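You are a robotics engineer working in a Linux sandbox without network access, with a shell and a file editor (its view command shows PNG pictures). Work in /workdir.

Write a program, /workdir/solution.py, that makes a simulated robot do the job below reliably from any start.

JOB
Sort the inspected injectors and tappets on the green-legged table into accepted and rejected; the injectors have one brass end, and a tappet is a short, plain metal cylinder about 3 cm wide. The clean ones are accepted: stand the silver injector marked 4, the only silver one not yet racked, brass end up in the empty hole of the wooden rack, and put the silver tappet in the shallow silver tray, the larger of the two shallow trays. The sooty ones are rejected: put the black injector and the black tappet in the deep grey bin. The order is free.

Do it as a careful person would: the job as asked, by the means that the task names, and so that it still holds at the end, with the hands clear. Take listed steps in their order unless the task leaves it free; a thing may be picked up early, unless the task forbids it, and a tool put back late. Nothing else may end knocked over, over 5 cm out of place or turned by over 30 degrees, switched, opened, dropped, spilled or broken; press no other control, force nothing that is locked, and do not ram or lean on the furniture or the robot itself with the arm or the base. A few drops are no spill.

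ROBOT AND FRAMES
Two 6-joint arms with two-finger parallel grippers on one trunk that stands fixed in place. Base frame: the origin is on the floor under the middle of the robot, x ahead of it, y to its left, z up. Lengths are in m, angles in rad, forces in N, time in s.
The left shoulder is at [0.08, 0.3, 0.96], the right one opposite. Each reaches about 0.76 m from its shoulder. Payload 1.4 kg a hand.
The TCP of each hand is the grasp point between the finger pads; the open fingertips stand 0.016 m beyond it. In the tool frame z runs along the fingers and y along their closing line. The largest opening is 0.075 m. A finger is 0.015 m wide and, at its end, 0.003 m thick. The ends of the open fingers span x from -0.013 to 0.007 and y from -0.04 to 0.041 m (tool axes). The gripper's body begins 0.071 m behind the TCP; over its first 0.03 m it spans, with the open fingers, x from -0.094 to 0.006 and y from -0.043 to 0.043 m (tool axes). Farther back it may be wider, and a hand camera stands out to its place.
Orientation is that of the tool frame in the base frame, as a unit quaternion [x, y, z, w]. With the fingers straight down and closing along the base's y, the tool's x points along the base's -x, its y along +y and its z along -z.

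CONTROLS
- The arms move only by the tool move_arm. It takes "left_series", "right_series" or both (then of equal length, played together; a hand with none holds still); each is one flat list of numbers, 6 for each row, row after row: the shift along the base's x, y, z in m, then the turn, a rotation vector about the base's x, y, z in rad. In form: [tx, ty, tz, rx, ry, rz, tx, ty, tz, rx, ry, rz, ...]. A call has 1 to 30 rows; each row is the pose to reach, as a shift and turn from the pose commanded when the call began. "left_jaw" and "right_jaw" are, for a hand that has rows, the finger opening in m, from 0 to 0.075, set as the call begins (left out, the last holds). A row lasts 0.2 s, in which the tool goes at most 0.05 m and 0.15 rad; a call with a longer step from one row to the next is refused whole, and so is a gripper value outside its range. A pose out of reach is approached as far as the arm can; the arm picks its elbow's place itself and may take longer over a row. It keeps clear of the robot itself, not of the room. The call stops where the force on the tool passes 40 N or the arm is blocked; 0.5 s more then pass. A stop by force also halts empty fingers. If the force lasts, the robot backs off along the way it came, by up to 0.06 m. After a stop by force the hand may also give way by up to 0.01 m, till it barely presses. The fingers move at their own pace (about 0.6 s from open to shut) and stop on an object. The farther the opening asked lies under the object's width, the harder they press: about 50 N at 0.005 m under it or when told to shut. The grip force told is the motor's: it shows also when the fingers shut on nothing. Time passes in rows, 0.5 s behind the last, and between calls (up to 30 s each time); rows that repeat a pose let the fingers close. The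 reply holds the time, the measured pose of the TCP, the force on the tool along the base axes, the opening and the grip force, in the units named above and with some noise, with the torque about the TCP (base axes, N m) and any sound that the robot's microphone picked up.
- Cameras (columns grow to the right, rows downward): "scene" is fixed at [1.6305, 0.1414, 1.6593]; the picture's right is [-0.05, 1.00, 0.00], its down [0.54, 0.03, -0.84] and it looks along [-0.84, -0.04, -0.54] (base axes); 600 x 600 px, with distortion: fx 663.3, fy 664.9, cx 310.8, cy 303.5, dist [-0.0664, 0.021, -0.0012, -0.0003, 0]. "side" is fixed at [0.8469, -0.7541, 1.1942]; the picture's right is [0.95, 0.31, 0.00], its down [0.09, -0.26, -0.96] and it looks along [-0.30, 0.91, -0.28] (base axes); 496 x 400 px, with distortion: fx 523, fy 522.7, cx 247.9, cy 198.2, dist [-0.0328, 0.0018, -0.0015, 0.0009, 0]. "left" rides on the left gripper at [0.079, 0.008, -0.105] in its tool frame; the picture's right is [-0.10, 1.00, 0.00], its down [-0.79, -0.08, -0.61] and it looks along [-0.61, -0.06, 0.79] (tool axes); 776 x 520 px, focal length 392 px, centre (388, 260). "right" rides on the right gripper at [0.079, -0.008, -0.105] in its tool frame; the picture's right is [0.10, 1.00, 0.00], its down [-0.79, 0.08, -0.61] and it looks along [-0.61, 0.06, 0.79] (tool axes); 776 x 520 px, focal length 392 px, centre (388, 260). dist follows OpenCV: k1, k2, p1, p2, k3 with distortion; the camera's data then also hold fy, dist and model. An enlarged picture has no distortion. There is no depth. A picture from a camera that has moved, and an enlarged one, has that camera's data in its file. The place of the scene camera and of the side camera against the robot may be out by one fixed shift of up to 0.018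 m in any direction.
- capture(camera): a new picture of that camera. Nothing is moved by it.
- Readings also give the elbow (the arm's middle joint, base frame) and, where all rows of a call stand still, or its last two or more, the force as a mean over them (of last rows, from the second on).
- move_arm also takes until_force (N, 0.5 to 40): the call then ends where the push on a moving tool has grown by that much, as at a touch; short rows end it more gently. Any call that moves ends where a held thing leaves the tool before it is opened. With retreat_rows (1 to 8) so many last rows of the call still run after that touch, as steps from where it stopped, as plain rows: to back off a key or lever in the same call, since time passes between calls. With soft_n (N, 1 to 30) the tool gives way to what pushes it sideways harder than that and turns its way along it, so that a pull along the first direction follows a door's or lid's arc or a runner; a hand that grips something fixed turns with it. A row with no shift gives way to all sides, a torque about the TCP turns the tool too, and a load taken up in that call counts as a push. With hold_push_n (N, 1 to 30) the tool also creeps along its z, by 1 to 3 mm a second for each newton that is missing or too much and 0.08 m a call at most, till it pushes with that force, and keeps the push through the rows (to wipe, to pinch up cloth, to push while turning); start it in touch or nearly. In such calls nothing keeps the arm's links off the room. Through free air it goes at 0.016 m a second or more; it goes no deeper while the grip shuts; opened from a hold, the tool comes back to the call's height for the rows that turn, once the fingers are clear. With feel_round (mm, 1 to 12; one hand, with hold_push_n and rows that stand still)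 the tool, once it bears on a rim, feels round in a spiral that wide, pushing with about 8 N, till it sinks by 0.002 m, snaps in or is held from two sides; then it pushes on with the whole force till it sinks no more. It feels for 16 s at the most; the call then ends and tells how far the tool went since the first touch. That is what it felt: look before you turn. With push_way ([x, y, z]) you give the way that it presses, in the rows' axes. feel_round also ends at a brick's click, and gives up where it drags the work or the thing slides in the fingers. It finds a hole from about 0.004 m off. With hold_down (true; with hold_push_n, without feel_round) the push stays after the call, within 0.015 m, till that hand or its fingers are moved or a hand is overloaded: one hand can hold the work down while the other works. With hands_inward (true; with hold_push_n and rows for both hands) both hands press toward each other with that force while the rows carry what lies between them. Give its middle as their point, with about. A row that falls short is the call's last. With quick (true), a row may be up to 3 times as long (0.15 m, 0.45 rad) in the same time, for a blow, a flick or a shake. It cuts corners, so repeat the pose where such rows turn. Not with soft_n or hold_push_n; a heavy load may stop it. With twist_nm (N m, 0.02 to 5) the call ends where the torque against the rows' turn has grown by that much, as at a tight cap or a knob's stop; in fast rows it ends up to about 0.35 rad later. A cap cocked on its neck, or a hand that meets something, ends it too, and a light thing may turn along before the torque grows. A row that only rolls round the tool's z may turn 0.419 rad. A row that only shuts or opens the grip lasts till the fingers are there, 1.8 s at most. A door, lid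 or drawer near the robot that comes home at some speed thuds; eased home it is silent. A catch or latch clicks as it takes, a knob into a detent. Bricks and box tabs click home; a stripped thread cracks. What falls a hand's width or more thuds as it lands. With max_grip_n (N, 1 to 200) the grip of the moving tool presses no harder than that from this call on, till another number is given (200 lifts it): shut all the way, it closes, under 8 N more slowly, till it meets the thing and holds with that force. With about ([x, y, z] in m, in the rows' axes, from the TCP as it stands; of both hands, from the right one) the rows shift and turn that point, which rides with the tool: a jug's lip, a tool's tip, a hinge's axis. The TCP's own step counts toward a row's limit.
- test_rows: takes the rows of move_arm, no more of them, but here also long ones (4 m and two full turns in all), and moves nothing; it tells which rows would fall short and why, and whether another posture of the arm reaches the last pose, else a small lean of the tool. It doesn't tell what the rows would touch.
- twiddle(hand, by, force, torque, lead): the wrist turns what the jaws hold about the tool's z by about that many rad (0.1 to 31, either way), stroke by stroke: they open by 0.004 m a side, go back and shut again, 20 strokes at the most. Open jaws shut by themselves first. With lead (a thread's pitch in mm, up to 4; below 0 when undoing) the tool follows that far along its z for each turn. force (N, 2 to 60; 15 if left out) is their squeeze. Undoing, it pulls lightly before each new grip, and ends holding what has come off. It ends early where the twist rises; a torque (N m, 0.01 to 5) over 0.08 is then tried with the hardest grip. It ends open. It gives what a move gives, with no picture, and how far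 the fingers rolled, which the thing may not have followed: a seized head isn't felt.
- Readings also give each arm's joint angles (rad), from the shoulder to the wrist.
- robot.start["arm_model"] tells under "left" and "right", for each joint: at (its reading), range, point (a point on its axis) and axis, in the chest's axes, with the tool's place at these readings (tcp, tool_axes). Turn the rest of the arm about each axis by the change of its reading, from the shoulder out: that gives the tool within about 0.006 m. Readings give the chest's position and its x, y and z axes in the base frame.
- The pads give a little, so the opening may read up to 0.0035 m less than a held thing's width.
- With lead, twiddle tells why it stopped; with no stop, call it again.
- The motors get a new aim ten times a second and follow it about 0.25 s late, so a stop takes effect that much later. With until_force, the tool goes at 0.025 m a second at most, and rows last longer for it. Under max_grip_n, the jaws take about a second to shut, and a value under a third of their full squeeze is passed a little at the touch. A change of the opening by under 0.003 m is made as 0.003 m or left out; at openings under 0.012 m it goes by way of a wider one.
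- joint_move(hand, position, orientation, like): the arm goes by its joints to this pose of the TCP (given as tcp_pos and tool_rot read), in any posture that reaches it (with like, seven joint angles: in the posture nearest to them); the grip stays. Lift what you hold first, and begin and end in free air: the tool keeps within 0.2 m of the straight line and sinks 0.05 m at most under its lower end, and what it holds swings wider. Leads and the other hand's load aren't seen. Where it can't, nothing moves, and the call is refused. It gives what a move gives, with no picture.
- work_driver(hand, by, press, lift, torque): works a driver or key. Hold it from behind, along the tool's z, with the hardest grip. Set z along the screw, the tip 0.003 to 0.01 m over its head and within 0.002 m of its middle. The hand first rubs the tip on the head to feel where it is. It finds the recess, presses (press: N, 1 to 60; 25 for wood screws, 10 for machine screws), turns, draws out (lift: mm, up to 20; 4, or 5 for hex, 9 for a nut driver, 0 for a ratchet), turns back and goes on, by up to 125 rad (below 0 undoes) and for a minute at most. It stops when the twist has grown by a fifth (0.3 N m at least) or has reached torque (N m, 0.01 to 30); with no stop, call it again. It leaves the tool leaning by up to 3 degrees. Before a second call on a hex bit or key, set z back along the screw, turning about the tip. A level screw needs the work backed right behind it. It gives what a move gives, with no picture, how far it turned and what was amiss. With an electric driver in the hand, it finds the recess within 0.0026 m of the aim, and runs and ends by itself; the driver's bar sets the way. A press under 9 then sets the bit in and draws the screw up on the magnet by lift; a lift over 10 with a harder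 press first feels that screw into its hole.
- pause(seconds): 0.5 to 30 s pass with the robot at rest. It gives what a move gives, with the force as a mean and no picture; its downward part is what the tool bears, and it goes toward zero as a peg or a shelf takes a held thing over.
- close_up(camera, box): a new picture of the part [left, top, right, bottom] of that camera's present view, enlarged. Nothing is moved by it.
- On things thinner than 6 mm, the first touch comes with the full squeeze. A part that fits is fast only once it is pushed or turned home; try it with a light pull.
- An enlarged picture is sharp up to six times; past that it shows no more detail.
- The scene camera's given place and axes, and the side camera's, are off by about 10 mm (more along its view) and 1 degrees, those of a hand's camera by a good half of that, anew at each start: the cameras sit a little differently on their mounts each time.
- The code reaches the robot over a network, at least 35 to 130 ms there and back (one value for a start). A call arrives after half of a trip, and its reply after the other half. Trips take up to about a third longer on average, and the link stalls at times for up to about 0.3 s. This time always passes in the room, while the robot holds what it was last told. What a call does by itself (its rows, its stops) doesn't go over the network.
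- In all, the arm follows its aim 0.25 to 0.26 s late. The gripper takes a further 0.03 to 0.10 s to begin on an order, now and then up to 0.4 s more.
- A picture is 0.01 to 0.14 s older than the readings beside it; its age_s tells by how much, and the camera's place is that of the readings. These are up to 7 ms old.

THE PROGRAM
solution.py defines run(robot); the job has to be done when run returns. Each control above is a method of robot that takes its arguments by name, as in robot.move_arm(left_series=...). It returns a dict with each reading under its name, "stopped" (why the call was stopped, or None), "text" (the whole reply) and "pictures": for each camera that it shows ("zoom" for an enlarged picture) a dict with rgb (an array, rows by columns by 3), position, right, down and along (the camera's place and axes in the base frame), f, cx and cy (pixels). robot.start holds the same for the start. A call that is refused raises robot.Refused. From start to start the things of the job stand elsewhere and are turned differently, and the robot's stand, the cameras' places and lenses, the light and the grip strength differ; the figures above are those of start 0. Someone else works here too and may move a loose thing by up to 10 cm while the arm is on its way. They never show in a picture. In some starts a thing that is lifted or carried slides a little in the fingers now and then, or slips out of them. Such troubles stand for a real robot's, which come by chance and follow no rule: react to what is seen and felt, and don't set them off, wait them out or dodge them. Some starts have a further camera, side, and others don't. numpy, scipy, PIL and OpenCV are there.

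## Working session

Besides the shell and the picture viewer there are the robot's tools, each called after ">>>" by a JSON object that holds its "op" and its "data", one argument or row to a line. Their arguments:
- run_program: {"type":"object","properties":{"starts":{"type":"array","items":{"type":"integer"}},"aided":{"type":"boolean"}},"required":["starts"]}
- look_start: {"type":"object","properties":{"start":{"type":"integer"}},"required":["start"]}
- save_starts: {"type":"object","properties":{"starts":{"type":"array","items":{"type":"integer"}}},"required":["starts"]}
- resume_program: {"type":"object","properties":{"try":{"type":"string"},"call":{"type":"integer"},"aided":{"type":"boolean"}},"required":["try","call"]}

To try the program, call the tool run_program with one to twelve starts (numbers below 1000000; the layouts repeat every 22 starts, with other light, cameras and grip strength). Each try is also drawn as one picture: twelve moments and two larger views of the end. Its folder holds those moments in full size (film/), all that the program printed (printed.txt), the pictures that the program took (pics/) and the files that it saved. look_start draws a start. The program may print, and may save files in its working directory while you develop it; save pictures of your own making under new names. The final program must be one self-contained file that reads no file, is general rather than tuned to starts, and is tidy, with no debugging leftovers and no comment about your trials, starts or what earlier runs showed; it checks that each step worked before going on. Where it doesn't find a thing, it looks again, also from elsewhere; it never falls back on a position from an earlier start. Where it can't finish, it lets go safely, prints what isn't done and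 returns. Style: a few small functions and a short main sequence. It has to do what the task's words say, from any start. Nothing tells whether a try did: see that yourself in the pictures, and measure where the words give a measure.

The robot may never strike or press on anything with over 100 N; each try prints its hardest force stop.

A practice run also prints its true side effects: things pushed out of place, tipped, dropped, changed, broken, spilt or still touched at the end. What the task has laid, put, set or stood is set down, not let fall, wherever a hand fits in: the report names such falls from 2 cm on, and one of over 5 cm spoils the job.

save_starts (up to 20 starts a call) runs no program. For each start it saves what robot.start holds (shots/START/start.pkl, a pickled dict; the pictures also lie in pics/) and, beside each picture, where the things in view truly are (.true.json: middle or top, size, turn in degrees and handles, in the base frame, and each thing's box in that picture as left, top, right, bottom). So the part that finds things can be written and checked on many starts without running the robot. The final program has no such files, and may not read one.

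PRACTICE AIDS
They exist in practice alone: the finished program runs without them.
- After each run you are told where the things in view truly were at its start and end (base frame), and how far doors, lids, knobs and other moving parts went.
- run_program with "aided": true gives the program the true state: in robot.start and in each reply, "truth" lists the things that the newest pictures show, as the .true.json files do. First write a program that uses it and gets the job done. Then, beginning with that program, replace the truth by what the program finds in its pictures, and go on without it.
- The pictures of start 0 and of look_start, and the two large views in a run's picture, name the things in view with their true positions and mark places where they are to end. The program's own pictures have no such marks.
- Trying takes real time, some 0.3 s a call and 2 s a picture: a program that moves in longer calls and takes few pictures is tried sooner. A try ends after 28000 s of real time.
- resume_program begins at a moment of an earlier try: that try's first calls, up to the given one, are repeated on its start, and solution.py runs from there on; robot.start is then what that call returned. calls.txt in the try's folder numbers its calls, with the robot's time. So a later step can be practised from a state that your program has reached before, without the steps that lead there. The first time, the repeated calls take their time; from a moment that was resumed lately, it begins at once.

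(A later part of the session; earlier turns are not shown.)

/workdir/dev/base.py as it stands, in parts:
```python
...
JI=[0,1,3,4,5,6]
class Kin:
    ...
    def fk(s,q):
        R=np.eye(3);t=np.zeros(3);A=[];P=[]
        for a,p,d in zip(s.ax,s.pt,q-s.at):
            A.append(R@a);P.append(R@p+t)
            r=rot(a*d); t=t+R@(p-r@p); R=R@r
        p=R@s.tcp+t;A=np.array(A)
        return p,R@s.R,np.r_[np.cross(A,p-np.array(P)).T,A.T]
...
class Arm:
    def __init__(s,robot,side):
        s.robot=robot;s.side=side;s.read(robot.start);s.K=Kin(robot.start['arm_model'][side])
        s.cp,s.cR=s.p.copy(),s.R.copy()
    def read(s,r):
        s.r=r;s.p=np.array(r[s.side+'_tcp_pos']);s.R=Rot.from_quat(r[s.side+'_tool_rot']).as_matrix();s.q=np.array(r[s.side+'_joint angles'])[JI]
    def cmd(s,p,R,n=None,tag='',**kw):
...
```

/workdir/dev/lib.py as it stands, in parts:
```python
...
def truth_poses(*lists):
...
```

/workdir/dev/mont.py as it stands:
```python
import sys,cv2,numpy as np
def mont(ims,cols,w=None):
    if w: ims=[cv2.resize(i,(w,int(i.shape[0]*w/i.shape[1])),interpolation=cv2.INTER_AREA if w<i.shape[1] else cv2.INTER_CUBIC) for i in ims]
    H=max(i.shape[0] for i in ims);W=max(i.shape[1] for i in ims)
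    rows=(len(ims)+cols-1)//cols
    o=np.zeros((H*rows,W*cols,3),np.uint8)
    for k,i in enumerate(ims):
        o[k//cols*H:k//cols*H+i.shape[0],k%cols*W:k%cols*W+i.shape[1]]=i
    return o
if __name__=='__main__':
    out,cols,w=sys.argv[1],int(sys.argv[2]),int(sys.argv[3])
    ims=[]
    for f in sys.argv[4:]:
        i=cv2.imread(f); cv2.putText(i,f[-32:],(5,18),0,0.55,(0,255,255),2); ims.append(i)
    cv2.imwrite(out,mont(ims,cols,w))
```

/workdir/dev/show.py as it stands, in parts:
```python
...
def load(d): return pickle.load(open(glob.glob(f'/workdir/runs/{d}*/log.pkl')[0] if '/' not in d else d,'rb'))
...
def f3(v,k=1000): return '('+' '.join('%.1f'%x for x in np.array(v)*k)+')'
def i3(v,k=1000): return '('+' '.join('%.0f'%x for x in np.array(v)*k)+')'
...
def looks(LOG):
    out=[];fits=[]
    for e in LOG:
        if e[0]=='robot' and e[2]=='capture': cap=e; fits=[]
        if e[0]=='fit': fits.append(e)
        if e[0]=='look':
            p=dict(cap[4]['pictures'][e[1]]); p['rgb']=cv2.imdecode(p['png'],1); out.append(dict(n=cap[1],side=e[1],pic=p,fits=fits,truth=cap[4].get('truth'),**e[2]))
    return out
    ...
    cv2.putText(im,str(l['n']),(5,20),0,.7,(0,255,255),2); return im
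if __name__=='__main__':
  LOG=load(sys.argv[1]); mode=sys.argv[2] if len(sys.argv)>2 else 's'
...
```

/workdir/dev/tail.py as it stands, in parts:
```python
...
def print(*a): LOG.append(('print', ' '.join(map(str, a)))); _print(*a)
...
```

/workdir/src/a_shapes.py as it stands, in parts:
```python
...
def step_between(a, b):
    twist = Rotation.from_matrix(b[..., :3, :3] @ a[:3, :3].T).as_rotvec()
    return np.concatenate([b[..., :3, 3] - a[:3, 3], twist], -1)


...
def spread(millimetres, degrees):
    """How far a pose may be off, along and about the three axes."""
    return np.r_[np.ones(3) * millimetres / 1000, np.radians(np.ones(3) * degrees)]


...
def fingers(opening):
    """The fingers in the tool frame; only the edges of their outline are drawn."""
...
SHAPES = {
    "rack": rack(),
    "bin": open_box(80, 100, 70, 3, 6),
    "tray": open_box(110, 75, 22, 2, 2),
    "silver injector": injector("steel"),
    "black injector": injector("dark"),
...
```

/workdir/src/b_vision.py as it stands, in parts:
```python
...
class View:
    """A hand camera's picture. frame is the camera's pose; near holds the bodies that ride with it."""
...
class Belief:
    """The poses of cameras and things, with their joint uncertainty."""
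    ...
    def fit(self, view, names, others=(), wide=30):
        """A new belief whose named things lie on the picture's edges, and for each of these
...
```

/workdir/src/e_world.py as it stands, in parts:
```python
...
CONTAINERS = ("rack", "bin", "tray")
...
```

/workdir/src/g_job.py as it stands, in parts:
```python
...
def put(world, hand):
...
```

View /workdir/runs/007_start0/film.png

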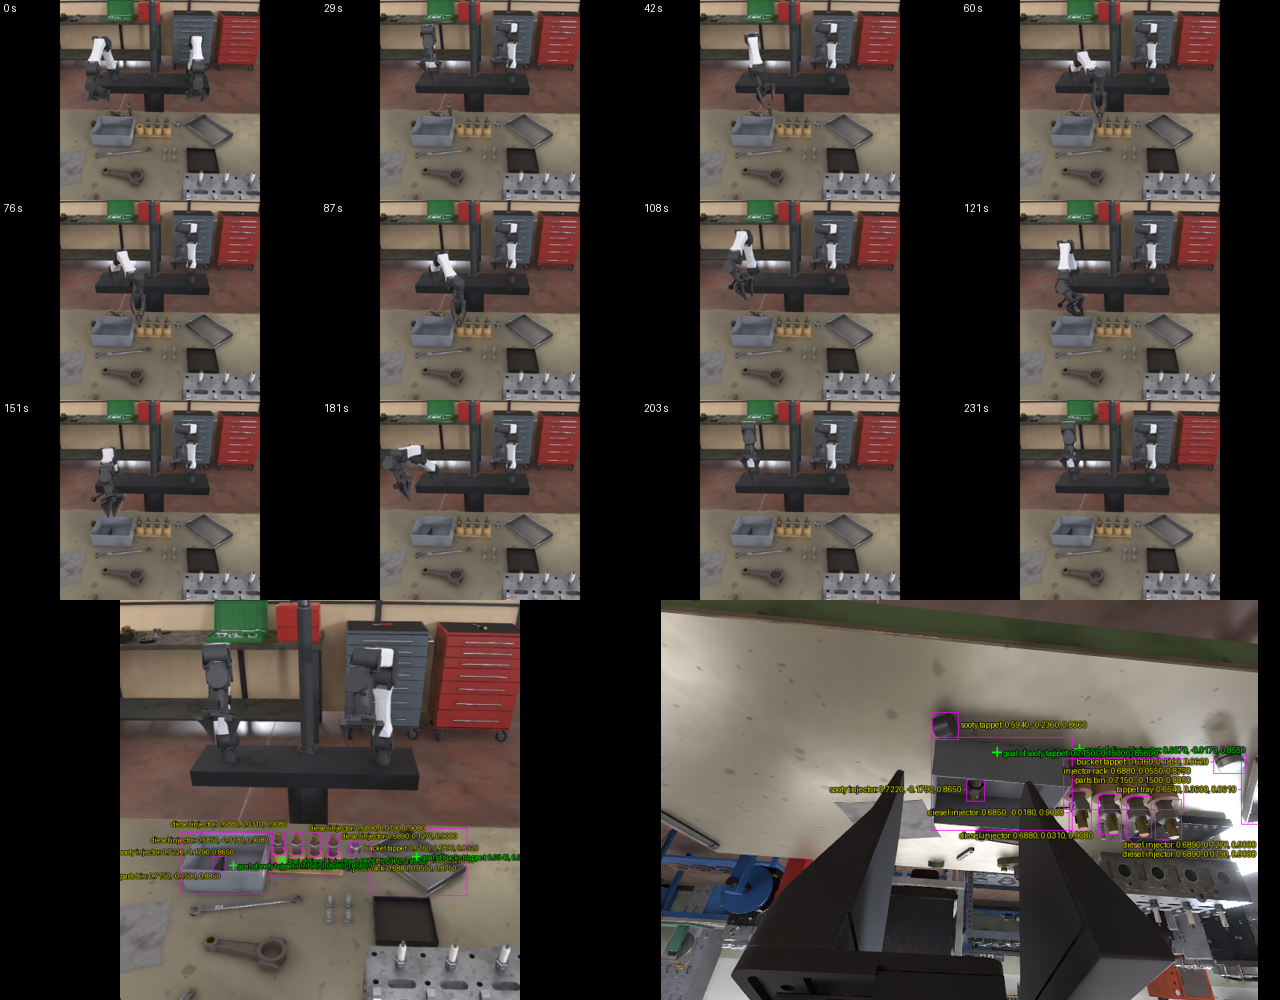

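```bash
cd /workdir; python dev/show.py 007 v 100 150 | cut -c1-150; python dev/show.py 007 p 2 776 44 58 65 90 92 102; ls runs/007_start0/pics | grep zoom; python dev/mont.py out/m2.png 3 440 runs/007_start0/pics/*zoom.png
```

```text
100    go (740 -159 955) 4,57,-2 err (-0.6 -0.1 4.1) F (-9 -2 -2) w40.2
101    go (685 -173 978) 24,45,-42 err (0.9 -0.1 -16.8) F (3 2 -1) w40.2
102    go (685 -173 978) 24,45,-42 err (-1.0 -0.8 -1.2) F (9 2 0) w40.2
103 r (685 -163 980) d(1 11 3) 5.1 ra23/123 bi49/865 tr17/82 SI27/60 BI10/254 ST31/79 
103 == survey []
103    plan_place r BT 4.5 (725 -114 889) 12,56,8
103    plan_pick r BT 5.7 (643 -286 868) 44,47,0
104    go (400 210 1090) 0,23,0 err (0.5 -1.5 1.3) F (-4 1 -4) w75.1
104 == pick ['right', 'black tappet']
105   jaw 0.054 -> 0.0543 0.0 
106    go (590 -337 956) 44,47,0 err (1.5 -0.3 5.8) F (-4 1 -1) w54.3
107    go (590 -337 956) 44,47,0 err (-1.4 -0.1 2.0) F (-5 3 -3) w54.3
108 r (592 -337 966) d(3 0 8) 1.9 ra47/190 bi59/711 tr76/271 SI42/61 ST56/58 BT47/76 
109    go (614 -314 905) 44,47,0 err (0.9 -2.2 12.7) F (-1 0 2) w54.3
110    go (614 -314 905) 44,47,0 err (-1.1 0.7 -2.9) F (-4 0 1) w54.3
111 r (614 -314 902) d(1 -1 0) 0.4 ra55/128 bi53/479 tr76/261 ST64/60 BT31/85 
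112    go (631 -297 883) 44,47,0 err (-2.4 -2.6 -3.7) F (-4 -0 -0) w54.3
113    go (631 -297 883) 44,47,0 err (2.2 1.5 -1.1) F (1 -1 -0) w54.3
114 r (633 -296 881) d(-0 -1 -0) 0.4 ra55/83 bi44/487 tr70/253 ST76/65 BT42/100 
115    go (643 -285 867) 44,47,0 err (-0.9 0.3 2.9) F (-10 1 0) w54.3
116    go (643 -285 867) 44,47,0 err (0.6 -0.0 -0.8) F (-5 1 0) w54.3
117 r (643 -286 867) d(-0 -1 1) 0.2 ra57/56 bi51/401 tr73/208 ST67/70 BT41/111 
118    go (643 -285 867) 44,47,0 err (0.8 -1.0 0.1) F (-6 0 -0) w54.3
120   jaw 0.0 -> 0.03 49.8 
121    go (643 -286 893) 44,46,0 err (-3.2 0.0 -13.1) F (-3 1 -3) w30.0
122 r (639 -287 879) d(-1 -1 -0) 0.2 ra62/83 bi44/427 tr70/239 SI14/11 ST71/67 hold(3.0 -0.2 6.0) a-131.9 m78/106 
122 == put ['right']
122    plan_place r BT 4.8 (727 -103 887) 20,54,4
123   jaw None -> 0.0 26.4 stopped in row 7 (right hand): the held thing left the tool; the commanded pose is now the measured one
123   !! heard thud
123 PRINT the part slipped out of the fingers
123 == survey []
124    go (644 -287 1035) 42,49,-2 err (0.5 0.5 -1.2) F (10 -2 3) w0.0
125    go (400 -210 1090) 0,23,0 err (3.1 0.9 -3.6) F (4 0 3) w0.0
126    go (400 -210 1090) 0,23,0 err (-1.5 0.3 -2.1) F (1 -1 -1) w0.0
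127 r (396 -206 1088) d(-3 4 0) 4.2 ra60/415 bi58/369 tr53/149 SI31/60 ST54/80 BT4/38 MISS BT
128 l (400 207 1091) d(0 -1 -0) 0.2 ra64/349 bi62/472 tr66/496 SI44/55 BI35/38 ST74/73 
128    plan_place r BT 4.2 (728 -114 889) 18,56,7
128    plan_pick r BT 5.2 (606 -234 868) 11,46,0
128 == pick ['right', 'black tappet']
129   jaw 0.054 -> 0.0543 0.1 
130    go (535 -249 956) 11,46,0 err (-0.4 0.6 11.1) F (3 1 2) w54.3
131    go (535 -249 956) 11,46,0 err (0.5 -0.4 -0.7) F (-0 1 2) w54.3
132 r (537 -246 953) d(2 3 -2) 1.3 ra61/475 bi65/736 SI43/75 BT23/76 MISS BT
132 PRINT the black tappet is not where it was
132 == survey []
133    go (400 -210 1090) 0,23,0 err (-2.1 -1.6 -6.6) F (-2 -2 -3) w54.3
134    go (400 -210 1090) 0,23,0 err (1.0 -0.6 2.0) F (-3 -2 -5) w54.3
135 r (400 -212 1096) d(-1 -2 4) 1.1 ra60/412 bi64/393 tr60/108 SI38/59 BI55/37 ST63/80 BT12/38 MISS BT
136 l (401 208 1091) d(0 -0 -0) 0.0 ra63/351 bi61/472 tr68/495 SI43/56 BI31/36 ST66/73 BT51/40 
136    plan_place r BT 4.3 (725 -113 890) 14,54,8
136    plan_pick r BT 5.1 (606 -234 868) 5,47,0
136 == pick ['right', 'black tappet']
137   jaw 0.054 -> 0.0543 0.0 
138    go (533 -241 956) 5,47,0 err (0.7 3.0 6.7) F (0 1 2) w54.3
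139    go (533 -241 956) 5,47,0 err (0.1 0.9 -0.9) F (-2 -0 3) w54.3
140 r (534 -237 951) d(1 3 -4) 0.7 ra63/420 bi64/750 SI49/78 BT13/74 MISS BT
140 PRINT the black tappet is not where it was
140 == survey []
141    go (400 -210 1090) 0,23,0 err (-0.7 -4.6 -7.8) F (-2 -1 -2) w54.3
142    go (400 -210 1090) 0,23,0 err (-1.0 0.3 0.8) F (-6 -4 -6) w54.3
143 r (399 -212 1095) d(-0 -2 4) 0.8 ra59/414 bi63/399 tr62/114 SI38/59 BI45/37 ST63/79 BT12/38 MISS BT
144 l (401 208 1091) d(-0 -0 -0) 0.0 ra64/352 bi62/474 tr67/495 SI42/56 BI39/37 ST74/73 BT50/40 
144    plan_place r BT 4.3 (721 -120 888) 13,52,6
144    plan_pick r BT 4.7 (605 -234 868) 3,47,0
144 == pick ['right', 'black tappet']
145   jaw 0.054 -> 0.0543 0.1 
146    go (532 -239 956) 3,47,0 err (-0.3 2.7 4.8) F (1 0 1) w54.3
147    go (532 -239 956) 3,47,0 err (0.9 1.0 2.2) F (1 1 2) w54.3
148 r (534 -235 953) d(2 3 -5) 0.7 ra61/380 bi63/765 SI50/81 BT16/76 MISS BT
148 PRINT the black tappet is not where it was
149    go (400 -210 1090) 0,23,0 err (-0.5 -2.3 -6.9) F (-3 -3 -4) w54.3
150    go (400 -210 1090) 0,23,0 err (0.0 -0.4 0.9) F (2 -1 1) w54.3
026_zoom.json
026_zoom.png
072_zoom.json
072_zoom.png
101_zoom.json
101_zoom.png
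117_zoom.json
117_zoom.png
142_zoom.json
142_zoom.pngTraceback (most recent call last):
  File "/workdir/dev/show.py", line 27, in <module>
    cv2.imwrite('/workdir/out/m.png',mont([overlay(L[n]) for n in ns],int(sys.argv[3]),int(sys.argv[4]))); sys.exit()
                                                   ~^^^
KeyError: 102
```

View /workdir/out/m.png

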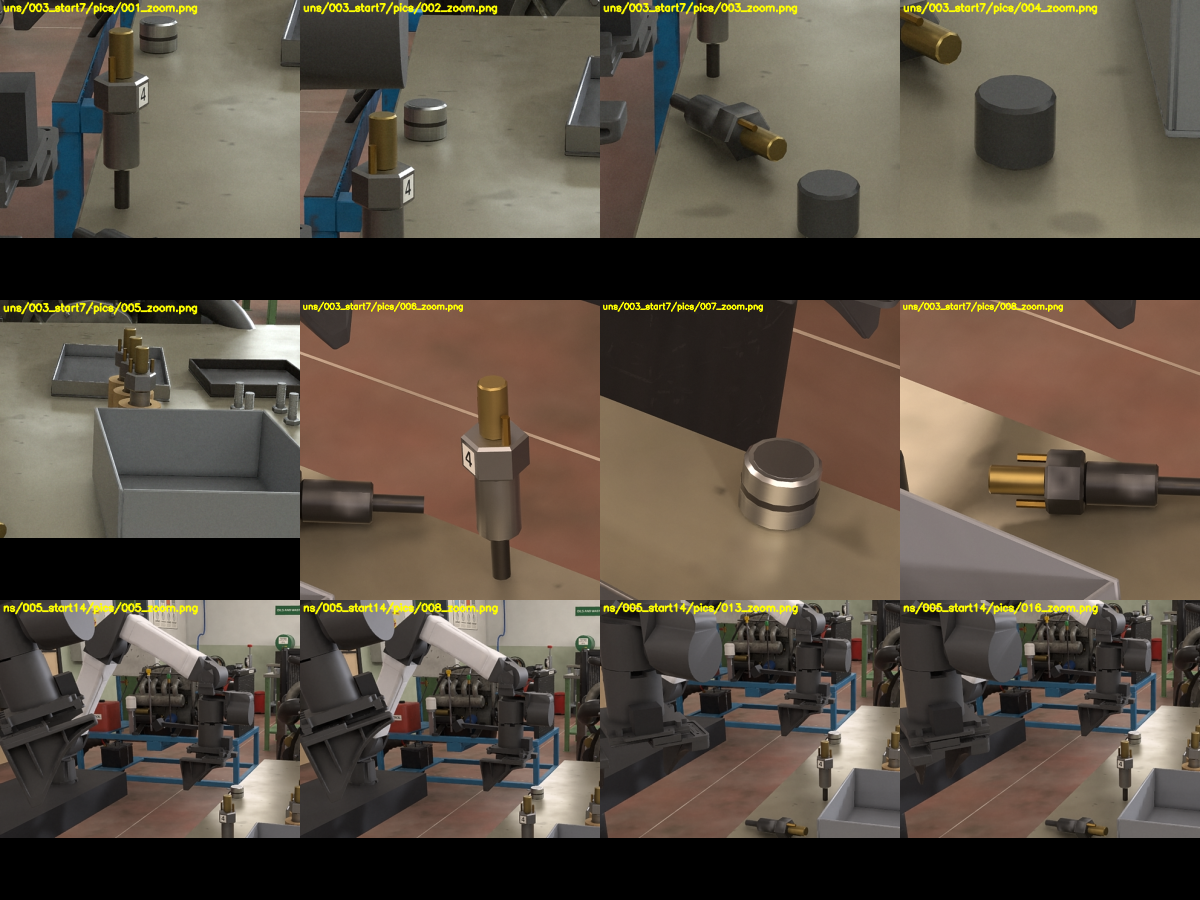

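View /workdir/out/m2.png

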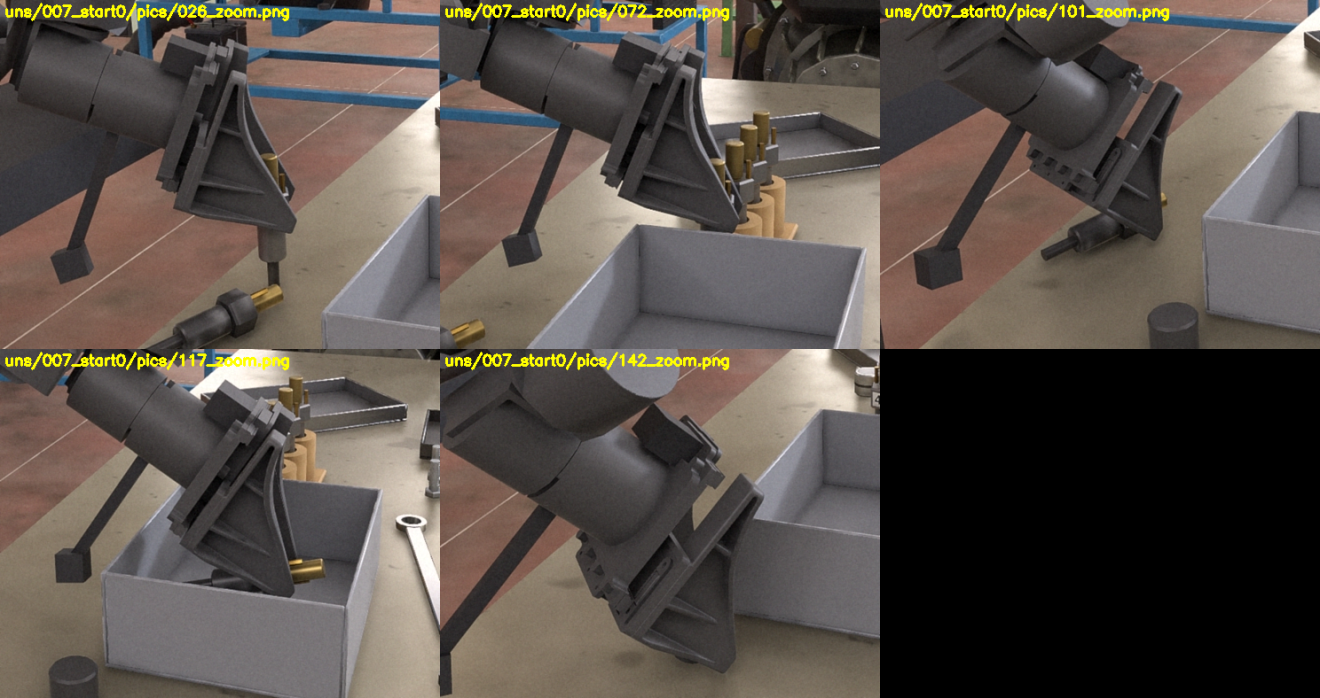

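```bash
cd /workdir; cat > dev/e1.py <<'E'
from show import *
from base import Kin,JI
def true_cams(d):
    LOG=load(d); st=LOG[0][1]; T=truth_poses(st['truth']); out=[]; q={}
    R={e[1]:e[4] for e in LOG if e[0]=='robot'}
    for l in looks(LOG):
        T.update(truth_poses(l['truth']))
        if 'rack' not in l['poses']: continue
        last=max(n for n in R if n<l['n'] and 'left_joint angles' in R[n])
        v=View(l['side'],l['pic']); v.near=[(fingers(l['opening']),np.linalg.inv(l['mount']))]
        if l['held']: v.near.append((SHAPES[l['held']],np.linalg.inv(l['mount'])@l['hold']))
        B=Belief(SHAPES); B.put(l['side'],T['rack']@np.linalg.inv(l['poses']['rack'])@l['poses'][l['side']],spread(3,1))
        N=[n for n in T if n in CONTAINERS]
        for n in N: B.put(n,T[n],spread((.5,.5,.1),(0,0,.3)))
        B,m=B.fit(v,N)
        sc=sum(a*b for a,b in m.values())/max(1,sum(b for a,b in m.values()))
        if sc>.45: out.append((l['n'],l['side'],np.array(R[last][l['side']+'_joint angles'])[JI],l['reading'],B.poses[l['side']]@np.linalg.inv(l['mount']),l['held']))
    return st,out
if __name__=='__main__':
  st,out=true_cams(sys.argv[1]); pickle.dump((st,out),open('out/tc.pkl','wb'))
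  K=Kin(st['arm_model']['right']); O=[o for o in out if o[1]=='right']; S=np.r_[[1000]*3,[57.3*3]*3]
  Y=np.array([step_between(o[3],o[4]) for o in O])
  def A(o,kinds):
    J=K.fk(o[2])[2]; R=o[3][:3,:3]; c=[]
    if 'j' in kinds: c.append(J)
    if 't' in kinds: c.append(np.kron(np.eye(2),R))
    if 'p' in kinds: c.append(np.kron(np.eye(2),R)[:,:3])
    if 'l' in kinds: c.append(J*(J[2]*(.2 if o[5] else 0)))
    return np.hstack(c)
  for kinds in('t','j','jp','jt','jpl'):
    M=np.vstack([A(o,kinds)*S[:,None] for o in O]); x=np.linalg.solve(M.T@M+np.eye(M.shape[1])*400,M.T@(Y*S).ravel()); r=((Y*S).ravel()-M@x).reshape(-1,6)/[1,1,1,3,3,3]
    print(kinds,'rms',np.sqrt((r**2).mean(0)),'max',abs(r).max(0),'x',x*1000)
    if kinds=='jp': keep=r
  for o,y,r in list(zip(O,Y,keep))[::2]: print(o[0],i3(o[2],57.3),i3(y[:3]),f3(y[3:],57.3),r,o[5] or '')
E
python dev/e1.py 007
```

```text
t rms [4.7 4.  6.5 2.3 1.  0.7] max [7.8 8.3 9.1 3.8 2.4 2. ] x [ 12.4  -5.5   5.5 -41.6  49.6  -8.3]
j rms [2.  2.9 2.2 0.3 0.6 0.4] max [4.3 6.2 5.9 0.6 1.3 0.8] x [-30.6  40.2 -48.5  74.6 -62.  -29.6]
jp rms [1.9 2.7 2.2 0.3 0.5 0.4] max [4.7 5.4 5.6 0.6 1.3 0.8] x [-28.2  36.2 -40.6  72.9 -61.  -27.7  -1.6  -1.8   1. ]
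jt rms [1.8 2.7 2.1 0.3 0.6 0.4] max [4.8 5.4 5.5 0.6 1.5 0.7] x [-28.7  35.3 -38.8  69.8 -64.9 -15.6  -1.2  -2.6   1.    3.5   3.8 -12.2]
jpl rms [1.8 2.7 2.  0.3 0.5 0.4] max [5.1 5.4 6.1 0.6 1.1 0.7] x [-27.8  30.5 -35.4  70.7 -59.9 -27.   -1.7  -1.9   1.7   0.  -48.2  38.8 -50.8 -36.1  -0.6]
4 (16 13 65 81 96 15) (-8 -7 -5) (1.4 3.4 1.1) [-2.2 -2.3 -0.2 -0.1 -1.2 -0.1] 
15 (24 5 135 -31 90 -0) (5 -8 -15) (-2.1 3.4 2.3) [-0.7 -3.7 -2.1 -0.1 -0.   0.1] 
19 (25 18 125 -34 91 1) (5 -10 -17) (-2.1 3.5 2.3) [-0.6 -4.5 -0.9 -0.1  0.   0.1] 
28 (30 56 41 12 114 8) (8 -11 -22) (-2.9 3.6 2.5) [ 2.3  0.9 -1.4 -0.3 -0.2  0.3] silver injector
38 (30 53 57 -1 113 9) (9 -8 -22) (-2.7 4.1 2.8) [ 2.6  3.7 -1.1 -0.2  0.3  0.6] silver injector
50 (30 51 62 -6 113 9) (10 -10 -21) (-2.7 4.2 2.6) [ 3.3  1.4 -0.8 -0.1  0.4  0.4] silver injector
58 (30 53 64 -8 113 10) (9 -11 -20) (-2.7 3.3 2.1) [ 2.7  0.7  0.6 -0.2 -0.5 -0.1] silver injector
70 (0 15 97 34 54 -44) (-3 -3 -4) (1.9 2.9 1.3) [-1.   0.7 -0.2 -0.2 -0.1 -0.1] 
75 (7 27 100 18 56 -44) (-1 -7 -5) (1.1 3.2 1.1) [ 0.6 -2.   1.6 -0.6 -0.1 -0.4] 
86 (9 30 98 19 56 -41) (-4 -6 -6) (1.1 3.4 0.6) [-2.2 -0.8  0.9 -0.6  0.  -0.8] black injector
92 (15 59 44 17 102 6) (-6 -13 -22) (-0.4 5.3 1.8) [-4.7 -0.1 -2.4  0.3  1.1 -0.4] black injector
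108 (-12 33 72 40 55 -43) (-3 -1 -7) (2.9 2.0 1.6) [ 1.4  3.7  0.4  0.1 -0.5  0.1] 
114 (-6 43 74 26 59 -39) (-3 -5 -6) (2.1 3.0 1.0) [ 2.1  0.9  4.  -0.2  0.1 -0.5] 
122 (-5 47 68 29 59 -38) (-4 -6 -7) (2.2 3.3 0.9) [ 1.1  1.2  2.6 -0.1  0.4 -0.7] black tappet
132 (5 11 109 10 87 -3) (-1 -2 -8) (0.6 4.2 2.0) [-0.1  3.9  2.3 -0.1  0.3 -0.1] 
140 (8 11 109 9 94 3) (-0 -2 -9) (0.3 4.3 2.1) [ 0.3  4.1  2.2 -0.1  0.2  0.1] 
148 (9 11 109 10 96 4) (0 -3 -10) (0.3 4.4 2.2) [ 0.8  3.7  1.7 -0.   0.2  0.1] 
```

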